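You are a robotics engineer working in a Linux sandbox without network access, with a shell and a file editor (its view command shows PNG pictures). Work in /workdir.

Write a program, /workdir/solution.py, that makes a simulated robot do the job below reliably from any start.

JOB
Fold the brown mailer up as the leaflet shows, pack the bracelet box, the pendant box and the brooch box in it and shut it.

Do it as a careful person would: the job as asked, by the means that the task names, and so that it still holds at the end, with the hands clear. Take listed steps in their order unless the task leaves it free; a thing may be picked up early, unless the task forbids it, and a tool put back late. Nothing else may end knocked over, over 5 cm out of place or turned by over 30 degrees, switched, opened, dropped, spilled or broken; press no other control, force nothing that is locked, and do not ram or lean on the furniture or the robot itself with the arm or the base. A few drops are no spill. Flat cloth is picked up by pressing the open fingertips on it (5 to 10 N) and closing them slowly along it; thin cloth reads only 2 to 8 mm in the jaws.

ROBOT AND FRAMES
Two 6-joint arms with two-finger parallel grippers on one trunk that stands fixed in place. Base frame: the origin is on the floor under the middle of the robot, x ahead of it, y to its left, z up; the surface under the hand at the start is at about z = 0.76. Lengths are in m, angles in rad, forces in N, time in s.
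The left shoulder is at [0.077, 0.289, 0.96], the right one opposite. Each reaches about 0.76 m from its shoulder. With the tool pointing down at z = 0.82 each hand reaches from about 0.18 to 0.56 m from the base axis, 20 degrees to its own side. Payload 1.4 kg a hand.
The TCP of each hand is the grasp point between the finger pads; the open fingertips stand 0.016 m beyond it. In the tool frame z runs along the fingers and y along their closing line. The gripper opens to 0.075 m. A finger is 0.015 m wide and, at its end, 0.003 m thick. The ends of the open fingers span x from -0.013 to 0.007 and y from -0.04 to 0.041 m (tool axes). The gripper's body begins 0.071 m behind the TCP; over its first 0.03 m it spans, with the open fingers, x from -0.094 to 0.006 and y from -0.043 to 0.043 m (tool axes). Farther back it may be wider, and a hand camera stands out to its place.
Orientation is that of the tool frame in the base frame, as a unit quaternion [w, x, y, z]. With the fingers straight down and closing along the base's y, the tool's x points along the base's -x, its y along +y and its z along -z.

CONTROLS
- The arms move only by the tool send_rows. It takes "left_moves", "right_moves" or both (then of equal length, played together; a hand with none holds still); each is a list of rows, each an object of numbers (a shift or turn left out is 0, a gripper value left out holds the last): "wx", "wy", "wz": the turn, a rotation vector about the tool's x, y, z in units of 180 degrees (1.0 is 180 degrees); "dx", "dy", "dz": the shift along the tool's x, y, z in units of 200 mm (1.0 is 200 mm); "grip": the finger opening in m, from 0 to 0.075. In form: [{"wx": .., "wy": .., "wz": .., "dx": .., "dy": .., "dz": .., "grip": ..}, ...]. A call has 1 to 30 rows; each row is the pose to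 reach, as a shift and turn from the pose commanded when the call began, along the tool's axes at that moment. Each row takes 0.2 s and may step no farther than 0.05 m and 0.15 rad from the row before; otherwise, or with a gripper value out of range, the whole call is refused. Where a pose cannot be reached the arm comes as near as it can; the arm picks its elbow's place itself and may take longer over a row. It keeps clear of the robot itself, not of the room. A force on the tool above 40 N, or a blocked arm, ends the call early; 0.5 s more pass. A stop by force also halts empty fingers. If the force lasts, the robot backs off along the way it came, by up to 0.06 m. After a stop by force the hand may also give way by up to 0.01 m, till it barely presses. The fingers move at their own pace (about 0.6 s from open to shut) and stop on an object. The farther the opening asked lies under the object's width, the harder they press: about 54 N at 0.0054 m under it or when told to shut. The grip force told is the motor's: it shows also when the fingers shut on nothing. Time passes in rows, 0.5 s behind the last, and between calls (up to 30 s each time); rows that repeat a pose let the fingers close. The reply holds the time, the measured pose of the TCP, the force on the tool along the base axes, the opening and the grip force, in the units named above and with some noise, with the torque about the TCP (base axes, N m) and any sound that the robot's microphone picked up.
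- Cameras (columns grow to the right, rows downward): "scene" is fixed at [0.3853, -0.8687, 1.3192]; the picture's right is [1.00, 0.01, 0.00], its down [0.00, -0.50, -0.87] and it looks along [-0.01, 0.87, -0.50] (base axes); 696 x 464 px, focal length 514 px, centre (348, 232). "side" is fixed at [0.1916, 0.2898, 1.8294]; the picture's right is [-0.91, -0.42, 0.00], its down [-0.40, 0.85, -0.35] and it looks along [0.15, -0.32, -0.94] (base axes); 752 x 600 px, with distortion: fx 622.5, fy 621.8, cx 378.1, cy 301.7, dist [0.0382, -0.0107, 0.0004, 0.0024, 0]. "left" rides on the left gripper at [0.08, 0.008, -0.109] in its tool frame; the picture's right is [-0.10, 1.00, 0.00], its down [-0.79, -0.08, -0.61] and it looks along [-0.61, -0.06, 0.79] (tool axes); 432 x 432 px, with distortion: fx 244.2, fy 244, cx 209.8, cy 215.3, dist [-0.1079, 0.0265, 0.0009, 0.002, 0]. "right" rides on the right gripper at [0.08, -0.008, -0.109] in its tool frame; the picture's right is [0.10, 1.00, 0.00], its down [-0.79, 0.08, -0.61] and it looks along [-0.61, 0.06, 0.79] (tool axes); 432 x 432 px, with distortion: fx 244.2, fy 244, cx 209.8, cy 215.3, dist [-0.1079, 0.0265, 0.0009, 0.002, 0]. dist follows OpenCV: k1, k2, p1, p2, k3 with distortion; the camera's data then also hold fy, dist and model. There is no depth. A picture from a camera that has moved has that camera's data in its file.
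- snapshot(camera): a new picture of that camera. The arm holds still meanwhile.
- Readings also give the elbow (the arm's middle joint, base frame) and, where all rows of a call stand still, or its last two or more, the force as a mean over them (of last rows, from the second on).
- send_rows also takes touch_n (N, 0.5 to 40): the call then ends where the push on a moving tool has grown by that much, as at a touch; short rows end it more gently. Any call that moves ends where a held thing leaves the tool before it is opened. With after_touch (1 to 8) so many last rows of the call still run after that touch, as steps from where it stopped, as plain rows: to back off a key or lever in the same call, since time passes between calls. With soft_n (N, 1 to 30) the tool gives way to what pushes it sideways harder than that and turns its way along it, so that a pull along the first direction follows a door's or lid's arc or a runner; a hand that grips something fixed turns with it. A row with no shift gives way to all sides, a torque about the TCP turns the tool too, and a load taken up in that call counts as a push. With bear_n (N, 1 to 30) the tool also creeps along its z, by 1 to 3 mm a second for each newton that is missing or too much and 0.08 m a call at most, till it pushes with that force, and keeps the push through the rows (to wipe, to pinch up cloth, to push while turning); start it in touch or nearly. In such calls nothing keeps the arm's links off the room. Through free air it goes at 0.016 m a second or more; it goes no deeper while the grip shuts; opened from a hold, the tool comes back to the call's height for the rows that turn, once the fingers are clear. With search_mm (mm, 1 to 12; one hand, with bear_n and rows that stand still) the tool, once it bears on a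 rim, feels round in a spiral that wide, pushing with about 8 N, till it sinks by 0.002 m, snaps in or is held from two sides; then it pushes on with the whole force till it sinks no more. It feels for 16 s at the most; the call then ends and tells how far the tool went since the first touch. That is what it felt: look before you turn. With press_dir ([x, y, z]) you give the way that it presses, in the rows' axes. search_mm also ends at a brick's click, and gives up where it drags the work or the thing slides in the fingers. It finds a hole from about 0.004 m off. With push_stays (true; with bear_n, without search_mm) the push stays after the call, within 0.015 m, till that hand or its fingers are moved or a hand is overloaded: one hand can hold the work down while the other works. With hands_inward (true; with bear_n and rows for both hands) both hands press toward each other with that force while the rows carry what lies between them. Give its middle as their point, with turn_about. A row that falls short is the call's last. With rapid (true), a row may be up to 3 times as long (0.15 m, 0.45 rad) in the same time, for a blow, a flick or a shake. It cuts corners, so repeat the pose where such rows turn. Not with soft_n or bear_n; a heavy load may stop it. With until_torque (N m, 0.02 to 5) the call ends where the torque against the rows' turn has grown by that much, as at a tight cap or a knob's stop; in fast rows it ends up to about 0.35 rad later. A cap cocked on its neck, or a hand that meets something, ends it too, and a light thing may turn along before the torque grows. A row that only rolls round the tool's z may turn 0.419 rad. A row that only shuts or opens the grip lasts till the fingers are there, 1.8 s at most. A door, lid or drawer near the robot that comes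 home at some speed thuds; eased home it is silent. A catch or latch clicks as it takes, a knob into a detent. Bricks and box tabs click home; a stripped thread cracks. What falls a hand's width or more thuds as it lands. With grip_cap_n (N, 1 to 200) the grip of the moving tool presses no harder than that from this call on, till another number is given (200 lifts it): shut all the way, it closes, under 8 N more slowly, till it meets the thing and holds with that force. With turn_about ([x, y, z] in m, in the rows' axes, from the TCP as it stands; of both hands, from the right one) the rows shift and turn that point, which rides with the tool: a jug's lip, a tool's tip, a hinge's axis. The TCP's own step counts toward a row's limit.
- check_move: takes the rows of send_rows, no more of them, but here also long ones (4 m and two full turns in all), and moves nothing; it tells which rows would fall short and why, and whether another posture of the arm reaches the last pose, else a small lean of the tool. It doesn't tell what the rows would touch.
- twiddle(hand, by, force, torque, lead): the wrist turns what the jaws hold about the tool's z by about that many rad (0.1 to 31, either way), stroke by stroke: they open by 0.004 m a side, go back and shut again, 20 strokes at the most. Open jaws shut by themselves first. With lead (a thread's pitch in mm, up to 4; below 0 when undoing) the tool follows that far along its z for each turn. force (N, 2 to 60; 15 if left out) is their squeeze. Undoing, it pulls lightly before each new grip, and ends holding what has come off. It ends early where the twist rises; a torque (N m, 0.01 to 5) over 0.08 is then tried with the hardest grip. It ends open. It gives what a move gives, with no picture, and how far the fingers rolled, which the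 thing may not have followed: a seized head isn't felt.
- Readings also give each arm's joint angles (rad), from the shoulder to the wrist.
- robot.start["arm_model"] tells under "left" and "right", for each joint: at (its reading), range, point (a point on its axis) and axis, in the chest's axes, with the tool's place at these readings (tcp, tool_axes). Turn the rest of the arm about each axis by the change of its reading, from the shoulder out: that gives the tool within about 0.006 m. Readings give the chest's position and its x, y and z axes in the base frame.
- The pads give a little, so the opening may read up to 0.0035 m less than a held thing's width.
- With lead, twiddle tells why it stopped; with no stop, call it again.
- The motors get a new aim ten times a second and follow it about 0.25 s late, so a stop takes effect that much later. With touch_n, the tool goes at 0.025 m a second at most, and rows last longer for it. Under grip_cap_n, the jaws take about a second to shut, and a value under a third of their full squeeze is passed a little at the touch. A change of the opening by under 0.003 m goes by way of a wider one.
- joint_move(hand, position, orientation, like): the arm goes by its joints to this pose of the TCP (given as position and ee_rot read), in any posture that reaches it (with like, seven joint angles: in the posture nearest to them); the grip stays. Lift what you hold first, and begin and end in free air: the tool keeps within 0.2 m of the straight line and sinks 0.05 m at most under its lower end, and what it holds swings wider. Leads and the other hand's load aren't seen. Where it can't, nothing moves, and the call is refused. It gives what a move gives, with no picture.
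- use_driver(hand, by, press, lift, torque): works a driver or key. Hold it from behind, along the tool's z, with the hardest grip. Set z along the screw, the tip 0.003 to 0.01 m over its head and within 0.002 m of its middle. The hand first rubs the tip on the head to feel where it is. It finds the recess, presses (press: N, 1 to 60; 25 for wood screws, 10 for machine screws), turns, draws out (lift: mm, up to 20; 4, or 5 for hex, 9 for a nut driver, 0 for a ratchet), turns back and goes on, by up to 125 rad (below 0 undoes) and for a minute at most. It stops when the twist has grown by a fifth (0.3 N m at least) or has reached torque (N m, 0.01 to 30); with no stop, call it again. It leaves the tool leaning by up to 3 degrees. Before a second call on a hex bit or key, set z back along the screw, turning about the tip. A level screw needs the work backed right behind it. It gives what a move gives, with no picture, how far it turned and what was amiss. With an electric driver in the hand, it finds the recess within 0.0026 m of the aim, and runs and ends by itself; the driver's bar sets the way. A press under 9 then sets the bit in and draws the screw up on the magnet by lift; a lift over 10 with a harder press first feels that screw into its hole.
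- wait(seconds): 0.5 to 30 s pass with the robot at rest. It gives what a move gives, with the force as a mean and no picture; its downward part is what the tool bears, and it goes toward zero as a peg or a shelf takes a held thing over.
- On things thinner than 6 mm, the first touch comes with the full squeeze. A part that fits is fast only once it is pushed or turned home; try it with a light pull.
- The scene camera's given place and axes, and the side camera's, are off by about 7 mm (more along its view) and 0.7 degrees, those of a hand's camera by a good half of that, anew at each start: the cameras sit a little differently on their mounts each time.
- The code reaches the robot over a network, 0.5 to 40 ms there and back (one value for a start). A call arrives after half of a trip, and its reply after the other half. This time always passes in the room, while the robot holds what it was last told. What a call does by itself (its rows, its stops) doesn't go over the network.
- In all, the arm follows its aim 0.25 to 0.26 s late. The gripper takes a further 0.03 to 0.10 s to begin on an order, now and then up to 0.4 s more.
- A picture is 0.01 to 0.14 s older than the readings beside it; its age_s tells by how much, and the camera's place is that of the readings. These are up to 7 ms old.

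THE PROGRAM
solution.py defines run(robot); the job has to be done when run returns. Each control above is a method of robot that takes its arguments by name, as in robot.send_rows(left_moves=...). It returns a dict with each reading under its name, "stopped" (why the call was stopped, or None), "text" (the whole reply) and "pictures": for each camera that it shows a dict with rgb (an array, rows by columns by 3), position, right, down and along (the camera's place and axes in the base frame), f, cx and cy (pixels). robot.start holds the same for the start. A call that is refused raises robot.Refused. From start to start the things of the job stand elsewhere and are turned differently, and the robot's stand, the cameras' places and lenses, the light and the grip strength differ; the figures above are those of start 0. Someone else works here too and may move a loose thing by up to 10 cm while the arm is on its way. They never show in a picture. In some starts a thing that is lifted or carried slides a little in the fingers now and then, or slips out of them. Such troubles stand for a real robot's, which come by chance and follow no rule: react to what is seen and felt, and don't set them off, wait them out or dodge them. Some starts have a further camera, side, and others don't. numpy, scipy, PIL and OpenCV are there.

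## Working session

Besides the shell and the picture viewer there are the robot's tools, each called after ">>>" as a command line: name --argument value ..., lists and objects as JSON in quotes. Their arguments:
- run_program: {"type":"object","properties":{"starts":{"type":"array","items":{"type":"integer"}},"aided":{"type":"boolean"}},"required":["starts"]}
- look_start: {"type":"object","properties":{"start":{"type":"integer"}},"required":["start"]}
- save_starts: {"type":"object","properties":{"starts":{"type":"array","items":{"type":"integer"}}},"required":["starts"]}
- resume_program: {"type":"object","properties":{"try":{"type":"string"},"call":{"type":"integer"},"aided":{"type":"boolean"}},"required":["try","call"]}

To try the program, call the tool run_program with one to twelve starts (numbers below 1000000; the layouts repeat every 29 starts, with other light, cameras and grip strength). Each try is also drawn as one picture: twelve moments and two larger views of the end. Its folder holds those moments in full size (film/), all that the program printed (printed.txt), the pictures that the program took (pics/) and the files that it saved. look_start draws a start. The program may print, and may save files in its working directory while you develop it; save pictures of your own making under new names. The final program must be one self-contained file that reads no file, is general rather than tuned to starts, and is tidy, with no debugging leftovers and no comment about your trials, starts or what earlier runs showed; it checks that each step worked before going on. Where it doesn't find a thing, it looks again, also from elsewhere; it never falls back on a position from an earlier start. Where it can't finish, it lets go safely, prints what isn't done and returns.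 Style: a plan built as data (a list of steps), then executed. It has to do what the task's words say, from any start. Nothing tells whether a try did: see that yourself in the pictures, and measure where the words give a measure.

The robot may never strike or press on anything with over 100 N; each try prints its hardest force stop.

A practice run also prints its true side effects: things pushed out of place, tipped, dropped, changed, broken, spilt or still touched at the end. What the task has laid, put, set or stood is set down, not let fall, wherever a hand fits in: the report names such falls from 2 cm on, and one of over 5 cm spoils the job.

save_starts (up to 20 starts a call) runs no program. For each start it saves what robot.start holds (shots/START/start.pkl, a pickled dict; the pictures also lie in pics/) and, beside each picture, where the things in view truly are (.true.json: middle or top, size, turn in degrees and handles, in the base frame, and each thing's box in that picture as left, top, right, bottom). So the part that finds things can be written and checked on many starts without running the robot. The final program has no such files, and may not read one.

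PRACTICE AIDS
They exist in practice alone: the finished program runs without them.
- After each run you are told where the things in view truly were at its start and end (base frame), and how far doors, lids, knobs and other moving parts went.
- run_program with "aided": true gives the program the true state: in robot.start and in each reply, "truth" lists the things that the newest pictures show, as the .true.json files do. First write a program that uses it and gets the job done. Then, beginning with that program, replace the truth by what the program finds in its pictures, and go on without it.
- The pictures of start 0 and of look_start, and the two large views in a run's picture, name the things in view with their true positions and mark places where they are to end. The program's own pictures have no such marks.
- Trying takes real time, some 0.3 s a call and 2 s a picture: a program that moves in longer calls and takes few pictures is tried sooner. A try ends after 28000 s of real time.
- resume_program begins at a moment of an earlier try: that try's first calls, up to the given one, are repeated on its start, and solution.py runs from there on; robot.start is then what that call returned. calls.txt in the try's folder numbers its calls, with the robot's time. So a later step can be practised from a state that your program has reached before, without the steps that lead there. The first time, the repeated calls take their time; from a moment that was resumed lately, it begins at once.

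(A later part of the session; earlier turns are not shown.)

View /workdir/tmp/a.png

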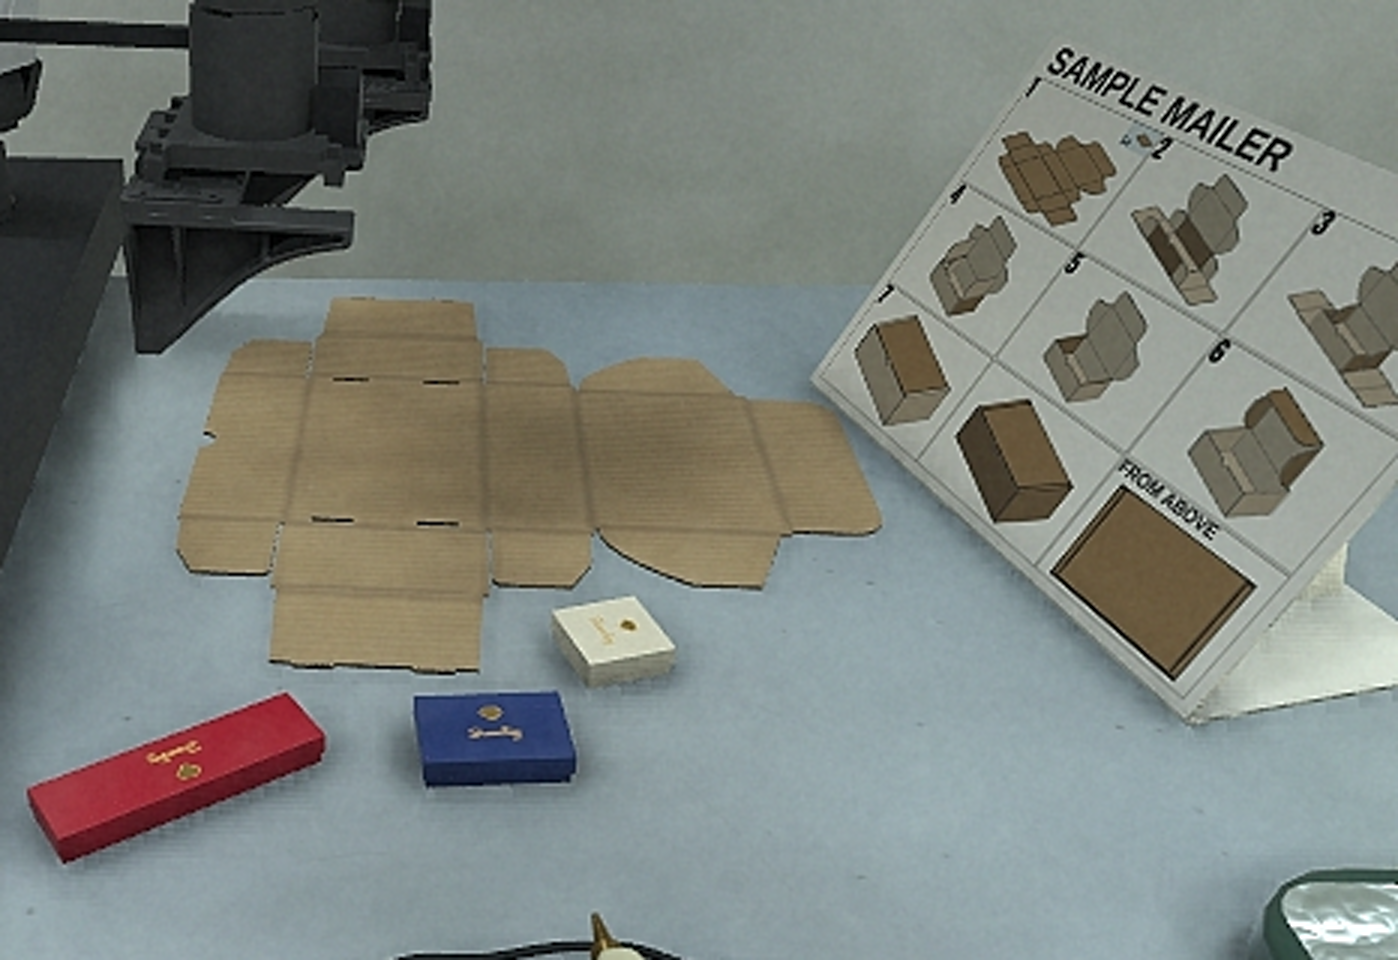

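View /workdir/tmp/b.png

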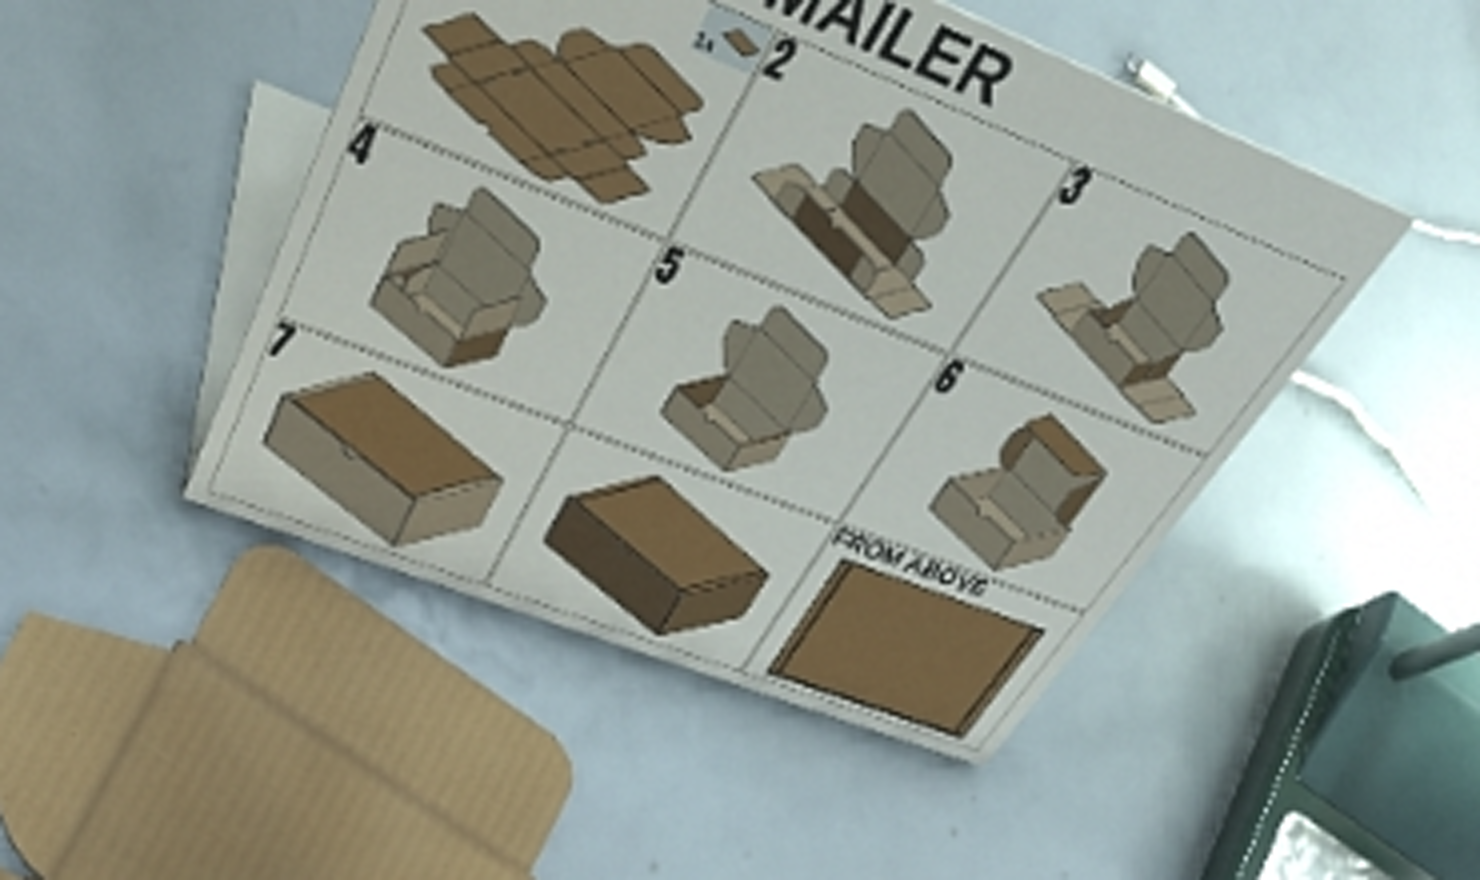

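View /workdir/tmp/c.png

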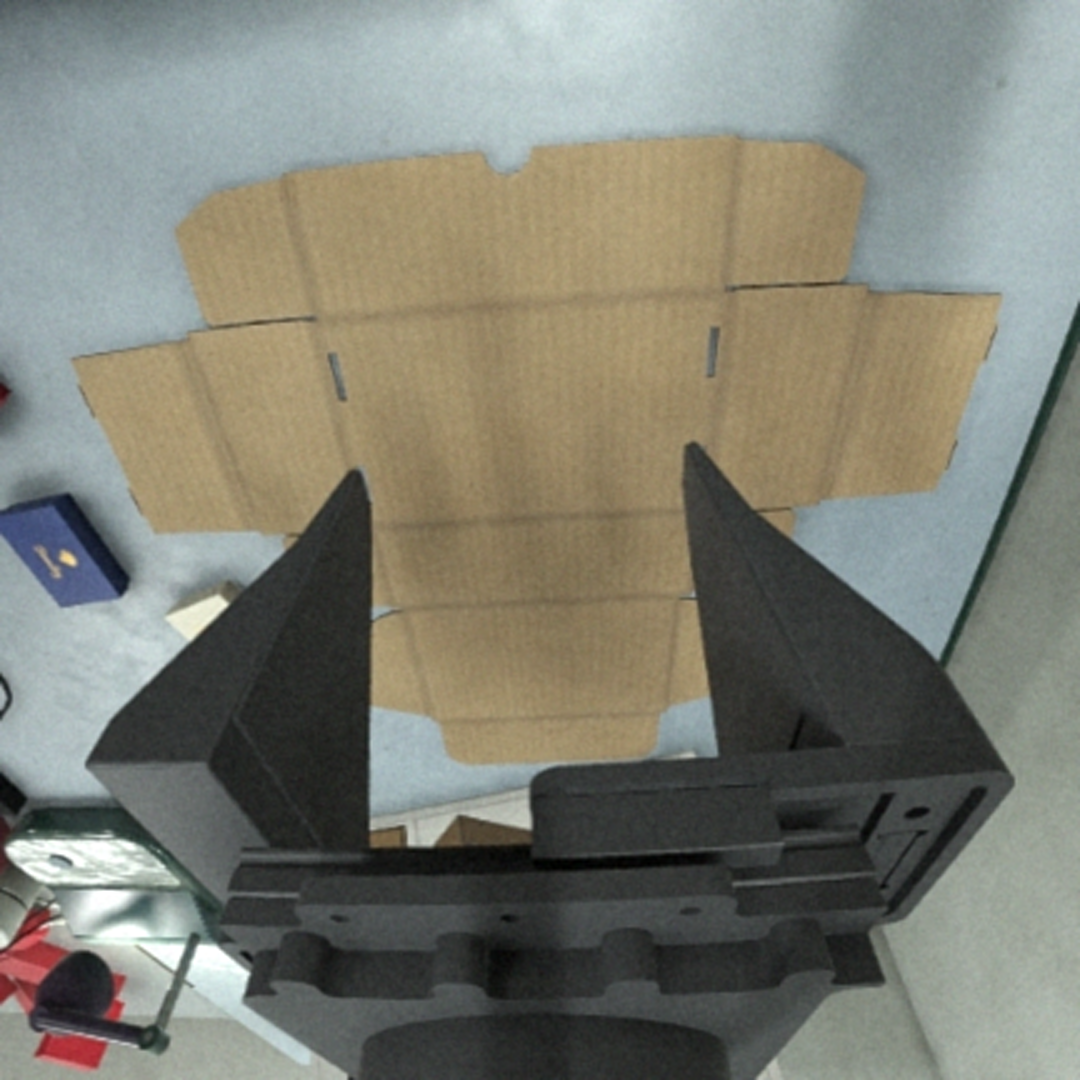

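```bash
cd /workdir && python3 -c "
import cv2,numpy as np
for cam,(w,h) in {'scene':(464,309),'side':(400,319)}.items():
  for k,rng in enumerate([range(0,16),range(16,29)]):
    ims=[]
    for s in rng:
        a=cv2.resize(cv2.imread(f'shots/{s}/pics/000_{cam}.png'),(w,h),interpolation=cv2.INTER_AREA)
        cv2.putText(a,str(s),(5,25),0,0.9,(0,255,255),2); ims.append(a)
    while len(ims)%4: ims.append(ims[0]*0)
    cv2.imwrite(f'tmp/m_{cam}{k}.png',np.vstack([np.hstack(ims[i:i+4]) for i in range(0,len(ims),4)]))
"
python3 -c "
import pickle, json, numpy as np, glob
for s in range(29):
    d=pickle.load(open(f'/workdir/shots/{s}/start.pkl','rb'))
    p=d['pictures']
    print(s,p['scene']['position'],p['scene']['along'],p['scene']['f'],p['scene']['rgb'].shape,p['side']['position'],p['side']['f'],p['side']['rgb'].shape,p['left']['f'])
    for f in glob.glob(f'/workdir/shots/{s}/pics/*.true.json'):
        for t in json.load(open(f))['things']:
            if ('lid' in t['name'] or 'left inner' in t['name'] or 'phone' in t['name']) and 'side' in f and s in (4,9,15): print('    ',t)
"
```

```text
0 [ 0.3853 -0.8687  1.3192] [-0.0086  0.8679 -0.4967] 514.2 (464, 696, 3) [0.1916 0.2898 1.8294] 622.5 (600, 752, 3) 244.2
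1 [ 0.5516 -0.9066  1.103 ] [-0.19    0.9487 -0.2528] 513.2 (464, 696, 3) [ 0.1935 -0.334   2.1678] 683.3 (600, 752, 3) 244.2
2 [0.4328 0.9143 1.11  ] [ 0.1408 -0.9457 -0.293 ] 601.8 (464, 696, 3) [0.4306 0.3434 1.7553] 593.4 (600, 752, 3) 244.2
3 [ 0.3259 -0.9061  1.126 ] [ 0.0231  0.9579 -0.2863] 511.4 (464, 696, 3) [0.7416 0.1885 1.8364] 540.8 (600, 752, 3) 244.2
4 [ 0.4538 -0.8368  1.1049] [-0.031   0.962  -0.2712] 637.4 (464, 696, 3) [0.1752 0.0882 1.847 ] 557.5 (600, 752, 3) 244.2
     {'name': 'brown mailer lid', 'centre': [0.481, 0.184, 0.761], 'moves': 'turns', 'axis': [-0.01, -1.0, 0.0], 'pivot': [0.416, 0.184, 0.761], 'now': -0.0, 'shut_open': [90.0, 0.0], 'box': [242, 240, 350, 299]}
     {'name': 'brown mailer right lid wing', 'centre': [0.481, 0.06, 0.761], 'handles': [[0.494, 0.033, 0.761]], 'moves': 'turns', 'axis': [-1.0, 0.01, 0.0], 'pivot': [0.479, 0.087, 0.761], 'now': 0.0, 'shut_open': [90.0, 0.0], 'box': [337, 240, 374, 297]}
5 [ 0.4075 -0.8207  1.2524] [ 0.08    0.8976 -0.4334] 637.4 (464, 696, 3) [0.2276 0.2328 1.8321] 624.1 (600, 752, 3) 244.2
6 [ 0.5505 -0.933   1.2053] [-0.137   0.9177 -0.373 ] 522.5 (464, 696, 3) [ 0.478  -0.3675  1.8311] 621.8 (600, 752, 3) 244.2
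7 [-0.0406 -0.8764  1.0779] [ 0.5372  0.8166 -0.2109] 637.4 (464, 696, 3) [0.3973 0.2464 1.814 ] 616.6 (600, 752, 3) 244.2
8 [0.1376 0.8736 1.1336] [ 0.4344 -0.8289 -0.3524] 549.1 (464, 696, 3) [0.3695 0.2187 1.8266] 584.6 (600, 752, 3) 244.2
9 [ 0.1164 -0.6676  1.1314] [ 0.3732  0.8754 -0.3074] 629.7 (464, 696, 3) [0.2881 0.3352 1.7582] 608.1 (600, 752, 3) 244.2
     {'name': 'brown mailer lid', 'centre': [0.496, 0.204, 0.761], 'moves': 'turns', 'axis': [0.07, -1.0, 0.0], 'pivot': [0.431, 0.2, 0.761], 'now': -0.0, 'shut_open': [90.0, 0.0], 'box': [239, 243, 350, 375]}
10 [0.2352 0.9228 1.1427] [ 0.249  -0.9038 -0.3479] 574.2 (464, 696, 3) [0.339  0.3493 1.7606] 603.5 (600, 752, 3) 244.2
11 [0.3764 0.8647 1.0849] [ 0.1272 -0.9514 -0.2804] 564.0 (464, 696, 3) [0.376  0.0637 1.8504] 578.4 (600, 752, 3) 244.2
12 [0.0041 0.79   1.1455] [ 0.4974 -0.8019 -0.3309] 598.5 (464, 696, 3) [ 0.52   -0.0225  1.8301] 616.2 (600, 752, 3) 244.2
13 [0.5103 0.9031 1.258 ] [-0.021  -0.8787 -0.477 ] 532.1 (464, 696, 3) [0.3444 0.2598 1.8569] 593.4 (600, 752, 3) 244.2
14 [ 0.4383 -0.8463  1.2661] [ 0.0602  0.8793 -0.4725] 554.3 (464, 696, 3) [0.3611 0.2571 1.8091] 608.2 (600, 752, 3) 244.2
15 [ 0.9984 -0.4949  1.2775] [-0.6513  0.6399 -0.4078] 493.4 (464, 696, 3) [ 0.3956 -0.0626  1.9208] 599.3 (600, 752, 3) 244.2
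     {'name': 'brown mailer left inner wall', 'centre': [0.135, 0.453, 0.761], 'handles': [[0.109, 0.46, 0.761]], 'moves': 'turns', 'axis': [0.28, 0.96, 0.0], 'pivot': [0.169, 0.443, 0.761], 'now': 0.0, 'shut_open': [90.0, 0.0], 'box': [209, 226, 246, 276]}
16 [-0.0952  0.6421  1.2759] [ 0.6114 -0.6139 -0.4992] 544.8 (464, 696, 3) [ 0.6482 -0.0056  1.877 ] 655.6 (600, 752, 3) 244.2
17 [0.3454 0.9509 1.1836] [ 0.1858 -0.8938 -0.4082] 555.9 (464, 696, 3) [0.2832 0.3662 1.8185] 562.6 (600, 752, 3) 244.2
18 [0.3695 0.8986 1.0765] [ 0.1585 -0.9539 -0.2548] 570.5 (464, 696, 3) [0.2777 0.1826 1.8451] 598.0 (600, 752, 3) 244.2
19 [ 0.285  -1.2501  1.4278] [ 0.0909  0.8911 -0.4447] 637.4 (464, 696, 3) [0.334  0.0326 1.9018] 687.4 (600, 752, 3) 244.2
20 [0.158  0.8617 1.1887] [ 0.3359 -0.8436 -0.419 ] 563.6 (464, 696, 3) [0.1775 0.4023 2.1286] 800.4 (600, 752, 3) 244.2
21 [0.153  0.8581 1.2086] [ 0.3445 -0.8443 -0.4104] 579.0 (464, 696, 3) [0.2465 0.2879 1.7909] 552.2 (600, 752, 3) 244.2
22 [ 0.2293 -0.8319  1.1287] [ 0.1967  0.9369 -0.289 ] 637.4 (464, 696, 3) [0.5845 0.1529 2.2044] 800.4 (600, 752, 3) 244.2
23 [0.1527 0.8003 1.2714] [ 0.2915 -0.8466 -0.4453] 543.4 (464, 696, 3) [0.2947 0.1475 1.8371] 547.5 (600, 752, 3) 244.2
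24 [ 0.337  -0.8422  1.1087] [ 0.0226  0.9637 -0.2662] 497.7 (464, 696, 3) [0.3564 0.26   1.8317] 601.1 (600, 752, 3) 244.2
25 [0.0565 0.8094 1.1543] [ 0.5087 -0.7737 -0.3776] 555.6 (464, 696, 3) [0.7239 0.1418 2.1382] 705.0 (600, 752, 3) 244.2
26 [0.3407 0.8737 1.1707] [ 0.1668 -0.9103 -0.3789] 531.0 (464, 696, 3) [0.343  0.129  1.8243] 564.7 (600, 752, 3) 244.2
27 [0.1698 0.9157 1.2342] [ 0.2779 -0.8689 -0.4096] 547.8 (464, 696, 3) [0.274  0.2731 1.8415] 540.5 (600, 752, 3) 244.2
28 [0.0762 0.769  1.264 ] [ 0.3675 -0.8051 -0.4655] 586.2 (464, 696, 3) [0.2922 0.2767 1.8001] 601.4 (600, 752, 3) 244.2
```

View /workdir/tmp/m_scene0.png

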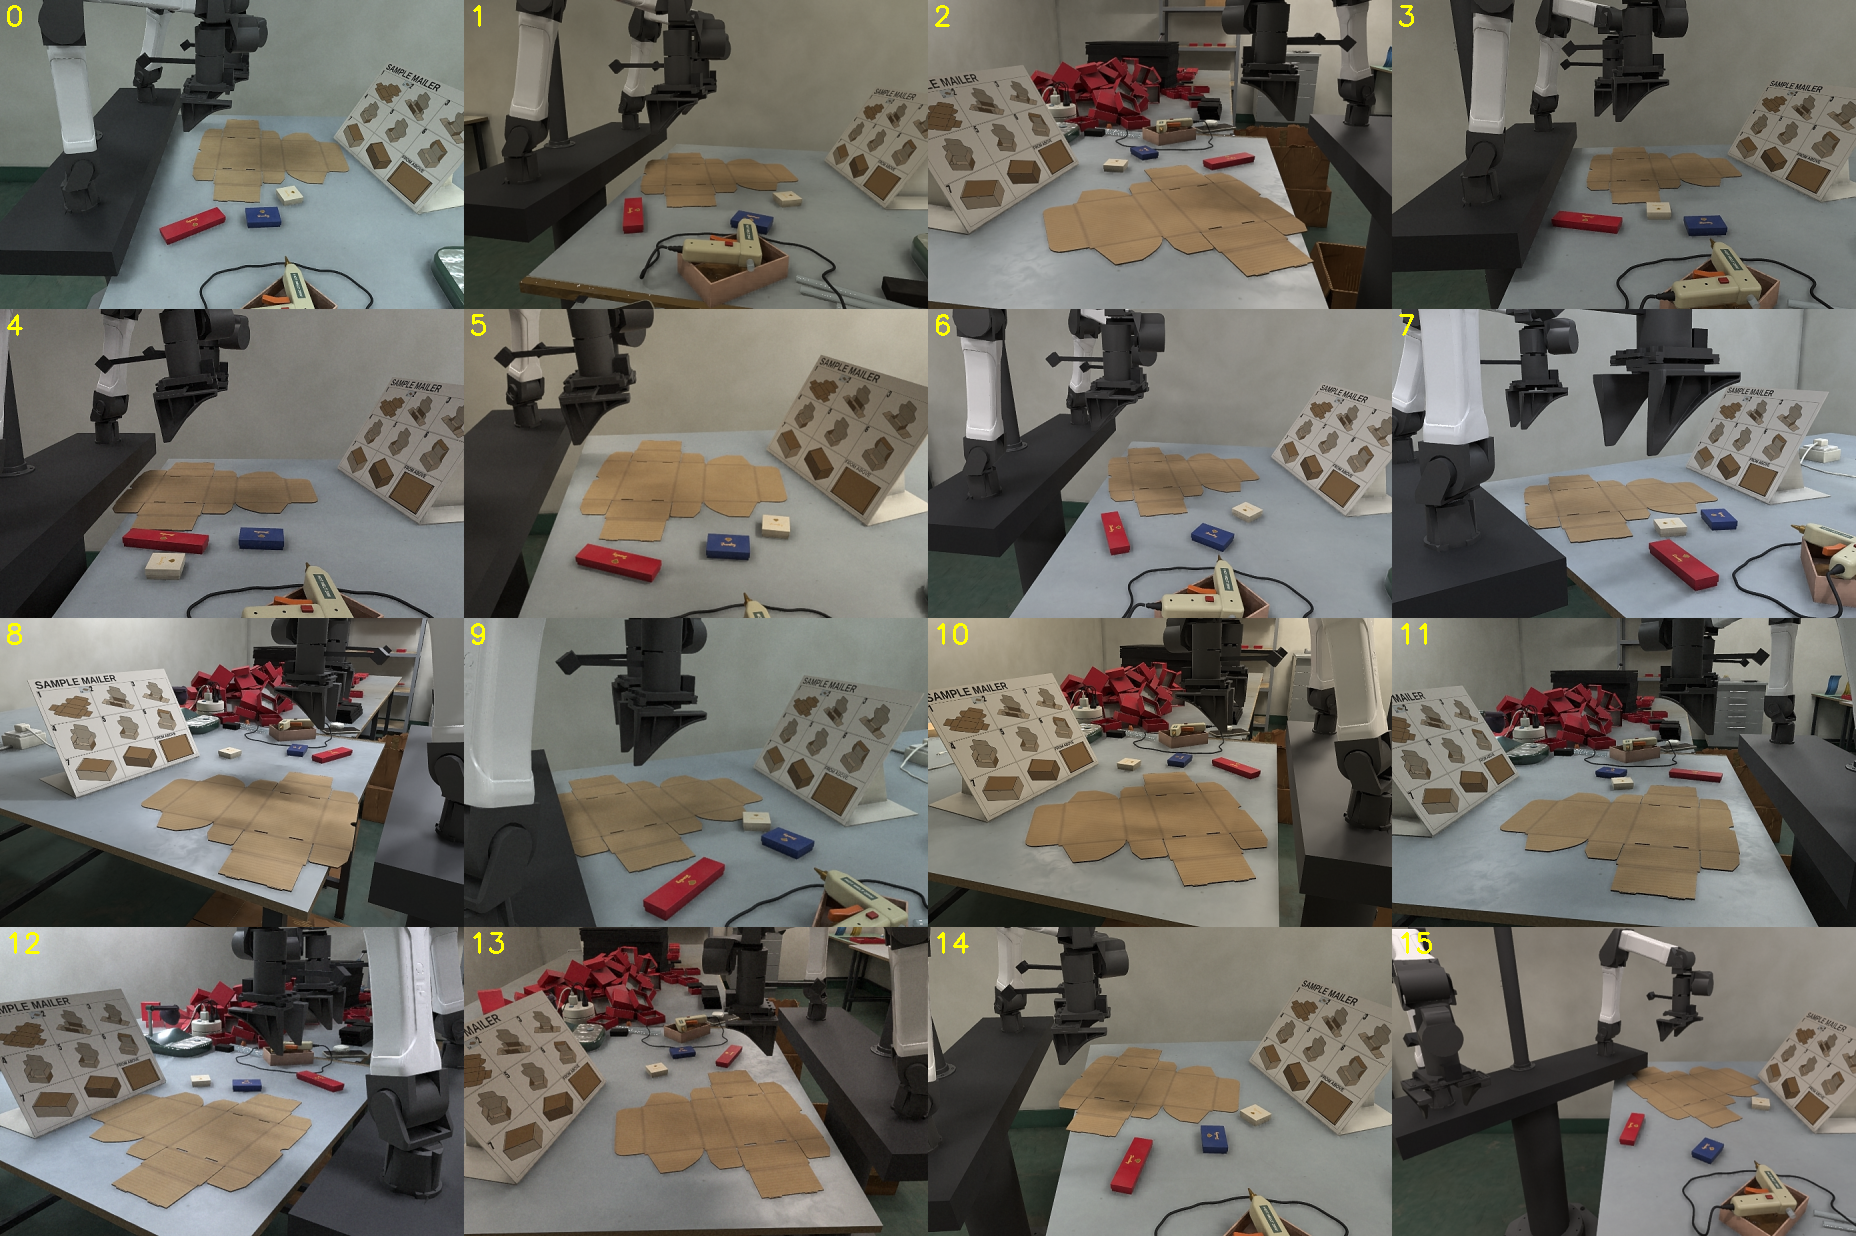

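View /workdir/tmp/m_side0.png

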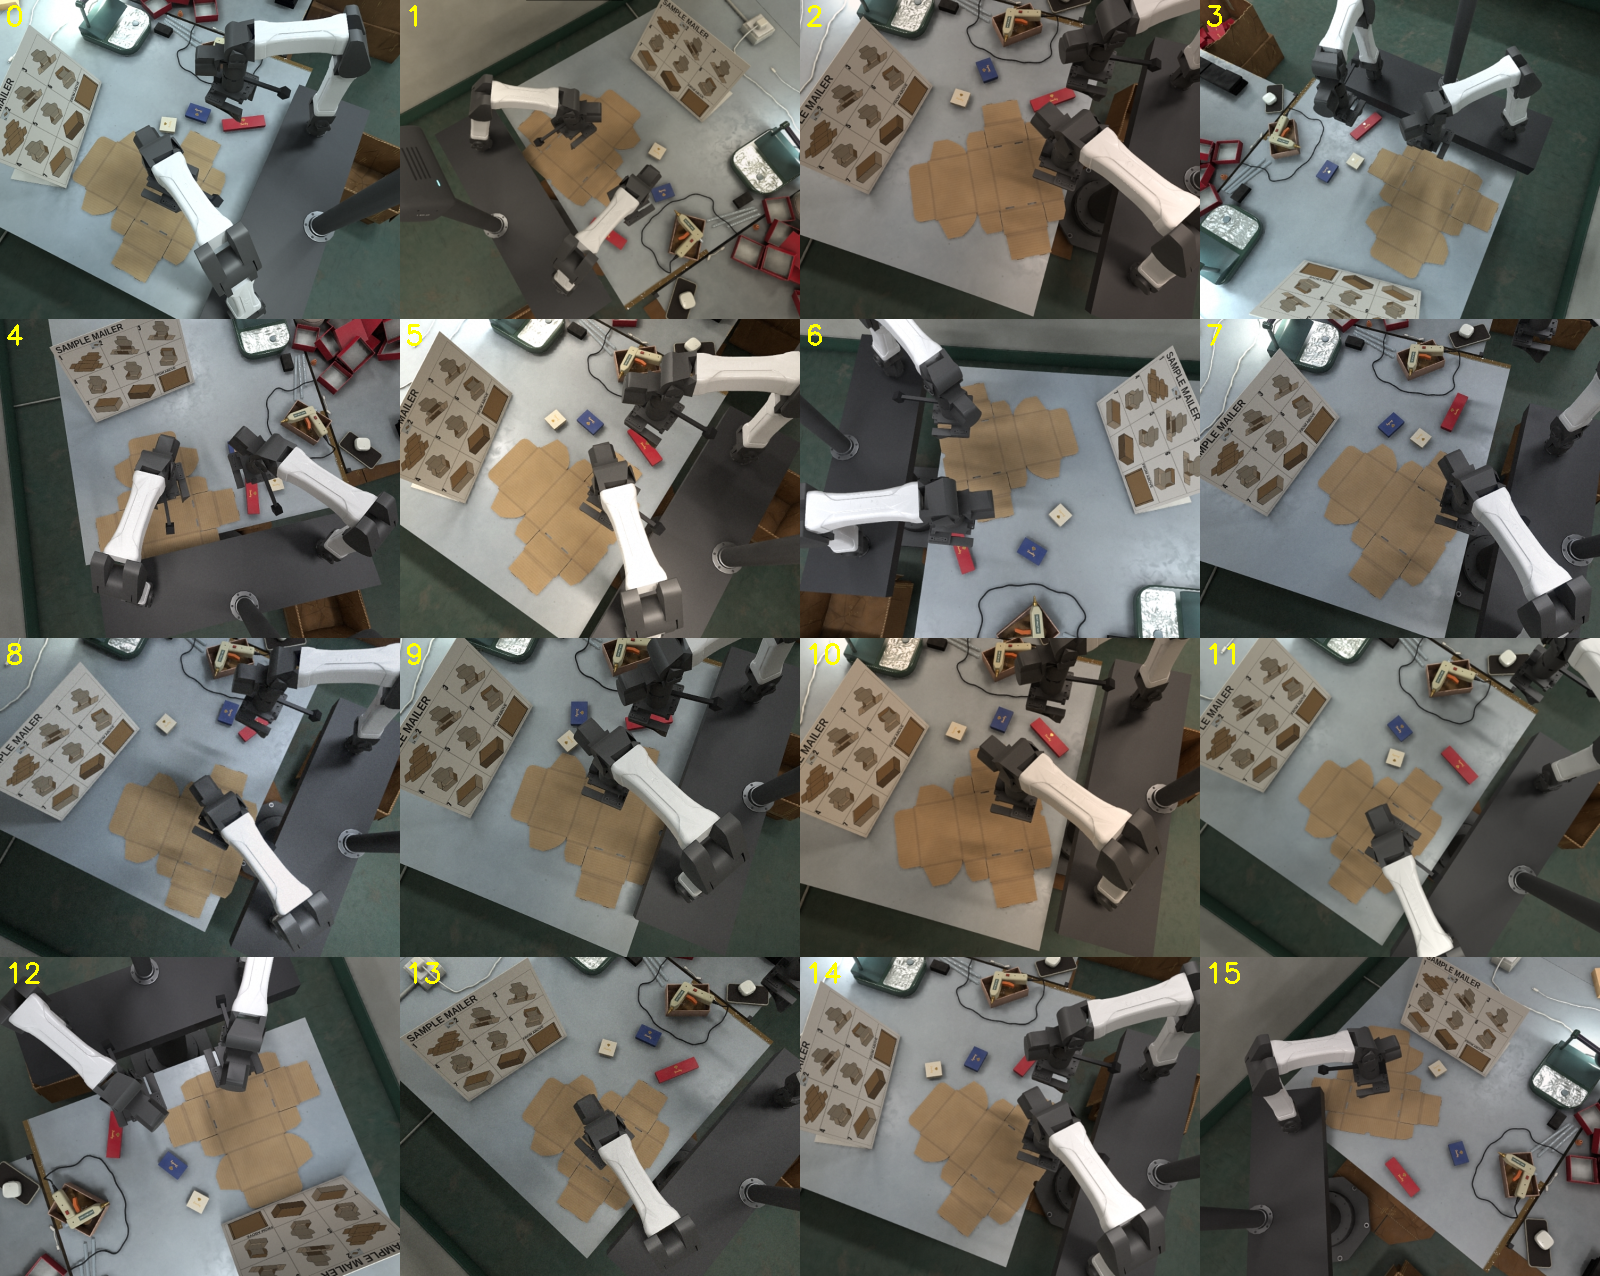

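```bash
cd /workdir && pip list 2>/dev/null; which gcc g++ cc clang; cat > solution.py <<'EOF'
import numpy as np, time, pickle, os, sys
def run(robot):
    print(os.getcwd(), sys.version)
    print([a for a in dir(robot) if not a.startswith('_')])
    t=time.time()
    rows=[{"dy":0.25*i/10*5,"dz":-0.05*i/10*5} for i in range(1,11)]
    rr=[{"dy":-0.15*i/10*5,"dz":-0.03*i/10*5} for i in range(1,11)]
    c=robot.check_move(left_moves=rows)
    print({k:v for k,v in c.items() if k!='pictures'})
    r=robot.send_rows(left_moves=rows,right_moves=rr)
    print(time.time()-t, list(r.keys()), list(r['pictures']))
    print(r['text'])
    print([x['name'] for x in r.get('truth',[])])
    for cam in ['side','scene','left']:
        t=time.time()
        r=robot.snapshot(camera=cam)
        print(time.time()-t, list(r.keys()), list(r['pictures']))
        print(r['text'])
        for x in r['truth']: 
            if cam=='side': print(x)
    r=robot.wait(seconds=1)
    print(r['text'])
    print([x['name'] for x in r.get('truth',[])])
EOF
```

```text
which: no gcc in (/usr/local/sbin:/usr/local/bin:/usr/sbin:/usr/bin:/sbin:/bin)
which: no g++ in (/usr/local/sbin:/usr/local/bin:/usr/sbin:/usr/bin:/sbin:/bin)
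which: no cc in (/usr/local/sbin:/usr/local/bin:/usr/sbin:/usr/bin:/sbin:/bin)
which: no clang in (/usr/local/sbin:/usr/local/bin:/usr/sbin:/usr/bin:/sbin:/bin)
```

>>> run_program --starts '[3]' --aided true

```text
start 3: the program ran to its end; ended at 4 s after 6 calls; force stops 0; side effects: none; picture: runs/003_start3/film.png
truly, at the start (base frame, m): brown mailer middle [0.369, 0.126, 0.761], turned -90.0 degrees; bracelet box middle [0.253, -0.237, 0.769], turned 164.0 degrees; brown mailer inside top [0.373, 0.126, 0.763], turned -90.0 degrees; pendant box middle [0.504, -0.268, 0.769], turned 0.0 degrees; brooch box middle [0.415, -0.192, 0.769], turned 176.0 degrees; brown mailer front wall middle [0.267, 0.127, 0.761], turned to 0.0 degrees (shut 90.0, open 0.0); brown mailer right front ear middle [0.268, -0.009, 0.761], turned to -0.0 degrees (shut 90.0, open 0.0); brown mailer right outer wall middle [0.368, -0.018, 0.761], turned to 0.0 degrees (shut 90.0, open 0.0); brown mailer right wall top middle [0.368, -0.057, 0.761], turned to 0.0 degrees (shut 90.0, open 0.0); brown mailer left front ear middle [0.268, 0.262, 0.761], turned to -0.0 degrees (shut 90.0, open 0.0); brown mailer right inner wall middle [0.368, -0.095, 0.761], turned to 0.0 degrees (shut 90.0, open 0.0); brown mailer back wall middle [0.471, 0.126, 0.761], turned to -0.0 degrees (shut 90.0, open 0.0); brown mailer right back ear middle [0.469, -0.009, 0.761], turned to 0.0 degrees (shut 90.0, open 0.0); brown mailer left outer wall middle [0.369, 0.27, 0.761], turned to 0.0 degrees (shut 90.0, open 0.0); brown mailer left wall top middle [0.369, 0.309, 0.761], turned to 0.0 degrees (shut 90.0, open 0.0); brown mailer left back ear middle [0.47, 0.261, 0.761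], turned to 0.0 degrees (shut 90.0, open 0.0)
truly, at the end (base frame, m): brown mailer middle [0.369, 0.126, 0.761], turned -90.0 degrees; bracelet box middle [0.253, -0.237, 0.769], turned 164.0 degrees; brown mailer inside top [0.373, 0.126, 0.763], turned -90.0 degrees; pendant box middle [0.504, -0.268, 0.769], turned 0.0 degrees; brooch box middle [0.415, -0.192, 0.769], turned 176.0 degrees; brown mailer left front ear middle [0.268, 0.262, 0.761], turned to -0.0 degrees (shut 90.0, open 0.0); brown mailer left outer wall middle [0.369, 0.27, 0.761], turned to 0.0 degrees (shut 90.0, open 0.0); brown mailer left wall top middle [0.369, 0.309, 0.761], turned to 0.0 degrees (shut 90.0, open 0.0); brown mailer left inner wall middle [0.369, 0.347, 0.761], turned to 0.0 degrees (shut 90.0, open 0.0); brown mailer front wall middle [0.267, 0.127, 0.761], turned to 0.0 degrees (shut 90.0, open 0.0); glue gun trigger middle [0.451, -0.494, 0.813], turned to -0.0 degrees (shut 0.0, open 20.0); glue gun power key middle [0.462, -0.522, 0.826], slid to -0.0 (shut 0.0, open 0.002); glue gun middle [0.433, -0.475, 0.816], turned 98.0 degrees; brown mailer left back ear middle [0.47, 0.261, 0.761], turned to 0.0 degrees (shut 90.0, open 0.0); loaded glue stick middle [0.494, -0.512, 0.808], slid to 0.0 (shut 0.0, open 0.03); glue drip tray middle [0.467, -0.503, 0.78], turned -138.0 degrees
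truly, parts that move: brown mailer front wall turns from 90 (shut) to 0 (open) degrees: 0 at the start, 0 to 0 on the way, 0 at the end; brown mailer right front ear turns from 90 (shut) to 0 (open) degrees: -0 at the start, -0 to -0 on the way, -0 at the end; brown mailer right outer wall turns from 90 (shut) to 0 (open) degrees: 0 at the start, 0 to 0 on the way, 0 at the end; brown mailer right wall top turns from 90 (shut) to 0 (open) degrees: 0 at the start, 0 to 0 on the way, 0 at the end; brown mailer left front ear turns from 90 (shut) to 0 (open) degrees: -0 at the start, -0 to -0 on the way, -0 at the end; brown mailer right inner wall turns from 90 (shut) to 0 (open) degrees: 0 at the start, 0 to 0 on the way, 0 at the end; brown mailer back wall turns from 90 (shut) to 0 (open) degrees: -0 at the start, -0 to -0 on the way, -0 at the end; brown mailer right back ear turns from 90 (shut) to 0 (open) degrees: 0 at the start, 0 to 0 on the way, 0 at the end
0.267, 0.127, 0.761], 'moves': 'turns', 'axis': [0.0, 1.0, 0.0], 'pivot': [0.302, 0.126, 0.761], 'now': 0.0, 'shut_open': [90.0, 0.0]}
{'name': 'glue gun trigger', 'centre': [0.451, -0.494, 0.813], 'handles': [[0.438, -0.49, 0.815]], 'moves': 'turns', 'axis': [0.1, -0.06, 0.99], 'pivot': [0.475, -0.493, 0.811], 'now': -0.0, 'shut_open': [0.0, 20.0]}
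{'name': 'glue gun power key', 'centre': [0.462, -0.522, 0.826], 'handles': [[0.462, -0.522, 0.828]], 'moves': 'slides', 'axis': [-0.1, 0.06, -0.99], 'now': -0.0, 'shut_open': [0.0, 0.002]}
{'name': 'glue gun', 'centre': [0.433, -0.475, 0.816], 'size': [0.139, 0.146, 0.028], 'yaw': 98.0, 'tilt': 7, 'foot_top_z': [0.791, 0.841]}
{'name': 'brown mailer left back ear', 'centre': [0.47, 0.261, 0.761], 'handles': [[0.466, 0.285, 0.761]], 'moves': 'turns', 'axis': [1.0, 0.0, 0.0], 'pivot': [0.472, 0.231, 0.761], 'now': 0.0, 'shut_open': [90.0, 0.0]}
{'name': 'loaded glue stick', 'centre': [0.494, -0.512, 0.808], 'moves': 'slides', 'axis': [-0.13, 0.99, 0.07], 'now': 0.0, 'shut_open': [0.0, 0.03]}
{'name': 'glue drip tray', 'centre': [0.467, -0.503, 0.78], 'size': [0.15, 0.104, 0.04], 'yaw': -138.0, 'tilt': 0, 'foot_top_z': [0.76, 0.8]}
0.5795795917510986 ['stopped', 'text', 'taken', 'truth', 'pictures'] ['scene']
taken
0.5926520824432373 ['stopped', 'text', 'taken', 'truth', 'pictures'] ['left']
taken
clock: 3.7
left_position: [0.2665, 0.2647, 1.0105]
left_ee_rot: [0.001, 0.001, 1.0, 0.0]
left_force: [-0.1, -0.3, 0.2]
left_mean force: [0.32, -0.13, 0.08]
left_wrist_torque: [0.01, -0.01, 0.01]
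left_opening: 0.0749
left_grip_force: 0.0
left_joint angles: [0.14, -0.07, 0.0, 1.772, 1.438, 1.571, 0.14]
left_elbow: [0.062, 0.2999, 1.223]
right_position: [0.3242, -0.3306, 1.0318]
right_ee_rot: [0.002, 0.0, 1.0, -0.001]
right_force: [-0.8, 0.6, -0.5]
right_mean force: [-0.59, 0.23, -0.41]
right_wrist_torque: [0.02, 0.0, 0.01]
right_opening: 0.0749
right_grip_force: 0.1
right_joint angles: [-0.099, 0.159, 0.0, 1.445, 1.534, 1.573, -0.099]
right_elbow: [0.1211, -0.306, 1.2211]
chest position: [-0.0, 0.0, 0.96]
chest axes: [[1.0, 0.0, 0.0], [0.0, 1.0, 0.0], [0.0, 0.0, 1.0]]
['brown mailer', 'bracelet box', 'brown mailer inside', 'pendant box', 'brooch box', 'brown mailer left front ear', 'brown mailer left outer wall', 'brown mailer left wall top', 'brown mailer left inner wall', 'brown mailer front wall', 'glue gun trigger', 'glue gun power key', 'glue gun', 'brown mailer left back ear', 'loaded glue stick', 'glue drip tray']
```

```bash
cd /workdir && ls -R runs/003_start3 && head -c 5000 runs/003_start3/printed.txt; cat runs/003_start3/calls.txt
```

```text
runs/003_start3:
calls.txt
film
film.png
pics
printed.txt
solution.py

runs/003_start3/film:
00_0s.png
01_0s.png
02_0s.png
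03_2s.png
04_2s.png
05_2s.png
06_2s.png
07_2s.png
08_2s.png
09_4s.png
10_4s.png
11_4s.png

runs/003_start3/pics:
000_left.json
000_left.png
000_right.json
000_right.png
000_scene.json
000_scene.png
000_side.json
000_side.png
003_side.json
003_side.png
004_scene.json
004_scene.png
005_left.json
005_left.png
/workdir/runs/003_start3 3.13.15 (main, Aug  5 2026, 12:25:43) [GCC 15.3.0]
['Refused', 'start']
{'stopped': None, 'text': 'every row is in reach', 'every row is in reach': '', 'truth': [{'name': 'brown mailer', 'centre': [0.369, 0.126, 0.761], 'size': [0.216, 0.133, 0.003], 'yaw': -90.0, 'tilt': 0, 'foot_top_z': [0.76, 0.763]}, {'name': 'bracelet box', 'centre': [0.253, -0.237, 0.769], 'size': [0.15, 0.042, 0.019], 'yaw': 164.0, 'tilt': 0, 'foot_top_z': [0.76, 0.779]}, {'name': 'brown mailer inside', 'top': [0.373, 0.126, 0.763], 'size': [0.172, 0.106], 'yaw': -90.0}, {'name': 'pendant box', 'centre': [0.504, -0.268, 0.769], 'size': [0.08, 0.054, 0.019], 'yaw': 0.0, 'tilt': 0, 'foot_top_z': [0.76, 0.779]}, {'name': 'brooch box', 'centre': [0.415, -0.192, 0.769], 'size': [0.054, 0.054, 0.019], 'yaw': 176.0, 'tilt': 0, 'foot_top_z': [0.76, 0.779]}, {'name': 'brown mailer front wall', 'centre': [0.267, 0.127, 0.761], 'moves': 'turns', 'axis': [0.0, 1.0, 0.0], 'pivot': [0.302, 0.126, 0.761], 'now': 0.0, 'shut_open': [90.0, 0.0]}, {'name': 'brown mailer right front ear', 'centre': [0.268, -0.009, 0.761], 'handles': [[0.271, -0.033, 0.761]], 'moves': 'turns', 'axis': [-1.0, 0.0, 0.0], 'pivot': [0.266, 0.022, 0.761], 'now': -0.0, 'shut_open': [90.0, 0.0]}, {'name': 'brown mailer right outer wall', 'centre': [0.368, -0.018, 0.761], 'moves': 'turns', 'axis': [-1.0, 0.0, 0.0], 'pivot': [0.368, 0.018, 0.761], 'now': 0.0, 'shut_open': [90.0, 0.0]}, {'name': 'brown mailer right wall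 top', 'centre': [0.368, -0.057, 0.761], 'moves': 'turns', 'axis': [-1.0, 0.0, 0.0], 'pivot': [0.368, -0.053, 0.761], 'now': 0.0, 'shut_open': [90.0, 0.0]}, {'name': 'brown mailer left front ear', 'centre': [0.268, 0.262, 0.761], 'handles': [[0.272, 0.286, 0.761]], 'moves': 'turns', 'axis': [1.0, 0.0, 0.0], 'pivot': [0.266, 0.231, 0.761], 'now': -0.0, 'shut_open': [90.0, 0.0]}, {'name': 'brown mailer right inner wall', 'centre': [0.368, -0.095, 0.761], 'handles': [[0.368, -0.122, 0.761]], 'moves': 'turns', 'axis': [-1.0, 0.0, 0.0], 'pivot': [0.368, -0.06, 0.761], 'now': 0.0, 'shut_open': [90.0, 0.0]}, {'name': 'brown mailer back wall', 'centre': [0.471, 0.126, 0.761], 'moves': 'turns', 'axis': [0.0, -1.0, 0.0], 'pivot': [0.435, 0.126, 0.761], 'now': -0.0, 'shut_open': [90.0, 0.0]}, {'name': 'brown mailer right back ear', 'centre': [0.469, -0.009, 0.761], 'handles': [[0.465, -0.033, 0.761]], 'moves': 'turns', 'axis': [-1.0, 0.0, 0.0], 'pivot': [0.471, 0.021, 0.761], 'now': 0.0, 'shut_open': [90.0, 0.0]}, {'name': 'brown mailer left outer wall', 'centre': [0.369, 0.27, 0.761], 'moves': 'turns', 'axis': [1.0, 0.0, 0.0], 'pivot': [0.369, 0.235, 0.761], 'now': 0.0, 'shut_open': [90.0, 0.0]}, {'name': 'brown mailer left wall top', 'centre': [0.369, 0.309, 0.761], 'moves': 'turns', 'axis': [1.0, 0.0, 0.0], 'pivot': [0.369, 0.306, 0.761], 'now': 0.0, 'shut_open': [90.0, 0.0]}, {'name': 'brown mailer left back ear', 'centre': [0.47, 0.261, 0.761], 'handles': [[0.466, 0.285, 0.761]], 'moves': 'turns', 'axis': [1.0, 0.0, 0.0], 'pivot': [0.472, 0.231, 0.761], 'now': 0.0, 'shut_open': [90.0, 0.0]}]}
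2.3214712142944336 ['stopped', 'text', 'clock', 'left_position', 'left_ee_rot', 'left_force', 'left_wrist_torque', 'left_opening', 'left_grip_force', 'left_joint angles', 'left_elbow', 'right_position', 'right_ee_rot', 'right_force', 'right_wrist_torque', 'right_opening', 'right_grip_force', 'right_joint angles', 'right_elbow', 'right hand out of reach, approached as far as the arm can', "left joints allow a turn about the tool's z of", "right joints allow a turn about the tool's z of", 'chest position', 'chest axes', 'truth', 'pictures'] []
clock: 2.2
left_position: [0.2664, 0.2646, 1.0103]
left_ee_rot: [0.0, 0.001, 1.0, 0.0]
left_force: [-0.4, -1.4, -0.4]
left_wrist_torque: [0.07, 0.01, 0.05]
left_opening: 0.0749
left_grip_force: 0.0
left_joint angles: [0.14, -0.068, 0.0, 1.772, 1.438, 1.571, 0.14]
left_elbow: [0.062, 0.2999, 1.223]
right_position: [0.3242, -0.3306, 1.0317]
right_ee_rot: [0.002, 0.0, 1.0, -0.001]
right_force: [-0.7, 0.7, -0.2]
right_wrist_torque: [-0.02, 0.02, -0.01]
right_opening: 0.0749
right_grip_force: 0.0
right_joint angles: [-0.099, 0.159, 0.0, 1.445, 1.534, 1.573, -0.098]
right_elbow: [0.1211, -0.306, 1.2211]
right hand out of reach, approached as far as the arm can: row 8 (row 8: joint 4 at its end (1 is at the shoulder); short by 0.016 m and 0.0 rad)
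left joints allow a turn about the tool's z of: [2.269, -1.92]
right joints allow a turn about the tool's z of: [2.269, -2.094]
chest position: [-0.0, 0.0, 0.96]
chest axes: [[1.0, 0.0, 0.0], [0.0, 1.0, 0.0], [0.0, 0.0, 1.0]]
['brown mailer', 'bracelet box', 'brown mailer inside', 'pendant box', 'brooch box', 'brown mailer left front ear', 'brown mailer left outer wall', 'brown mailer left wall top', 'brown mailer left inner wall', 'brown mailer front wall', 'glue gun trigger', 'glue gun power key', 'glue gun', 'brown mailer left back ear', 'loaded glue stick', 'glue drip tray']
1.39341 0.0 s check_move
2 2.2 s send_rows
3 2.2 s snapshot
4 2.2 s snapshot
5 2.2 s snapshot
6 3.7 s wait
```

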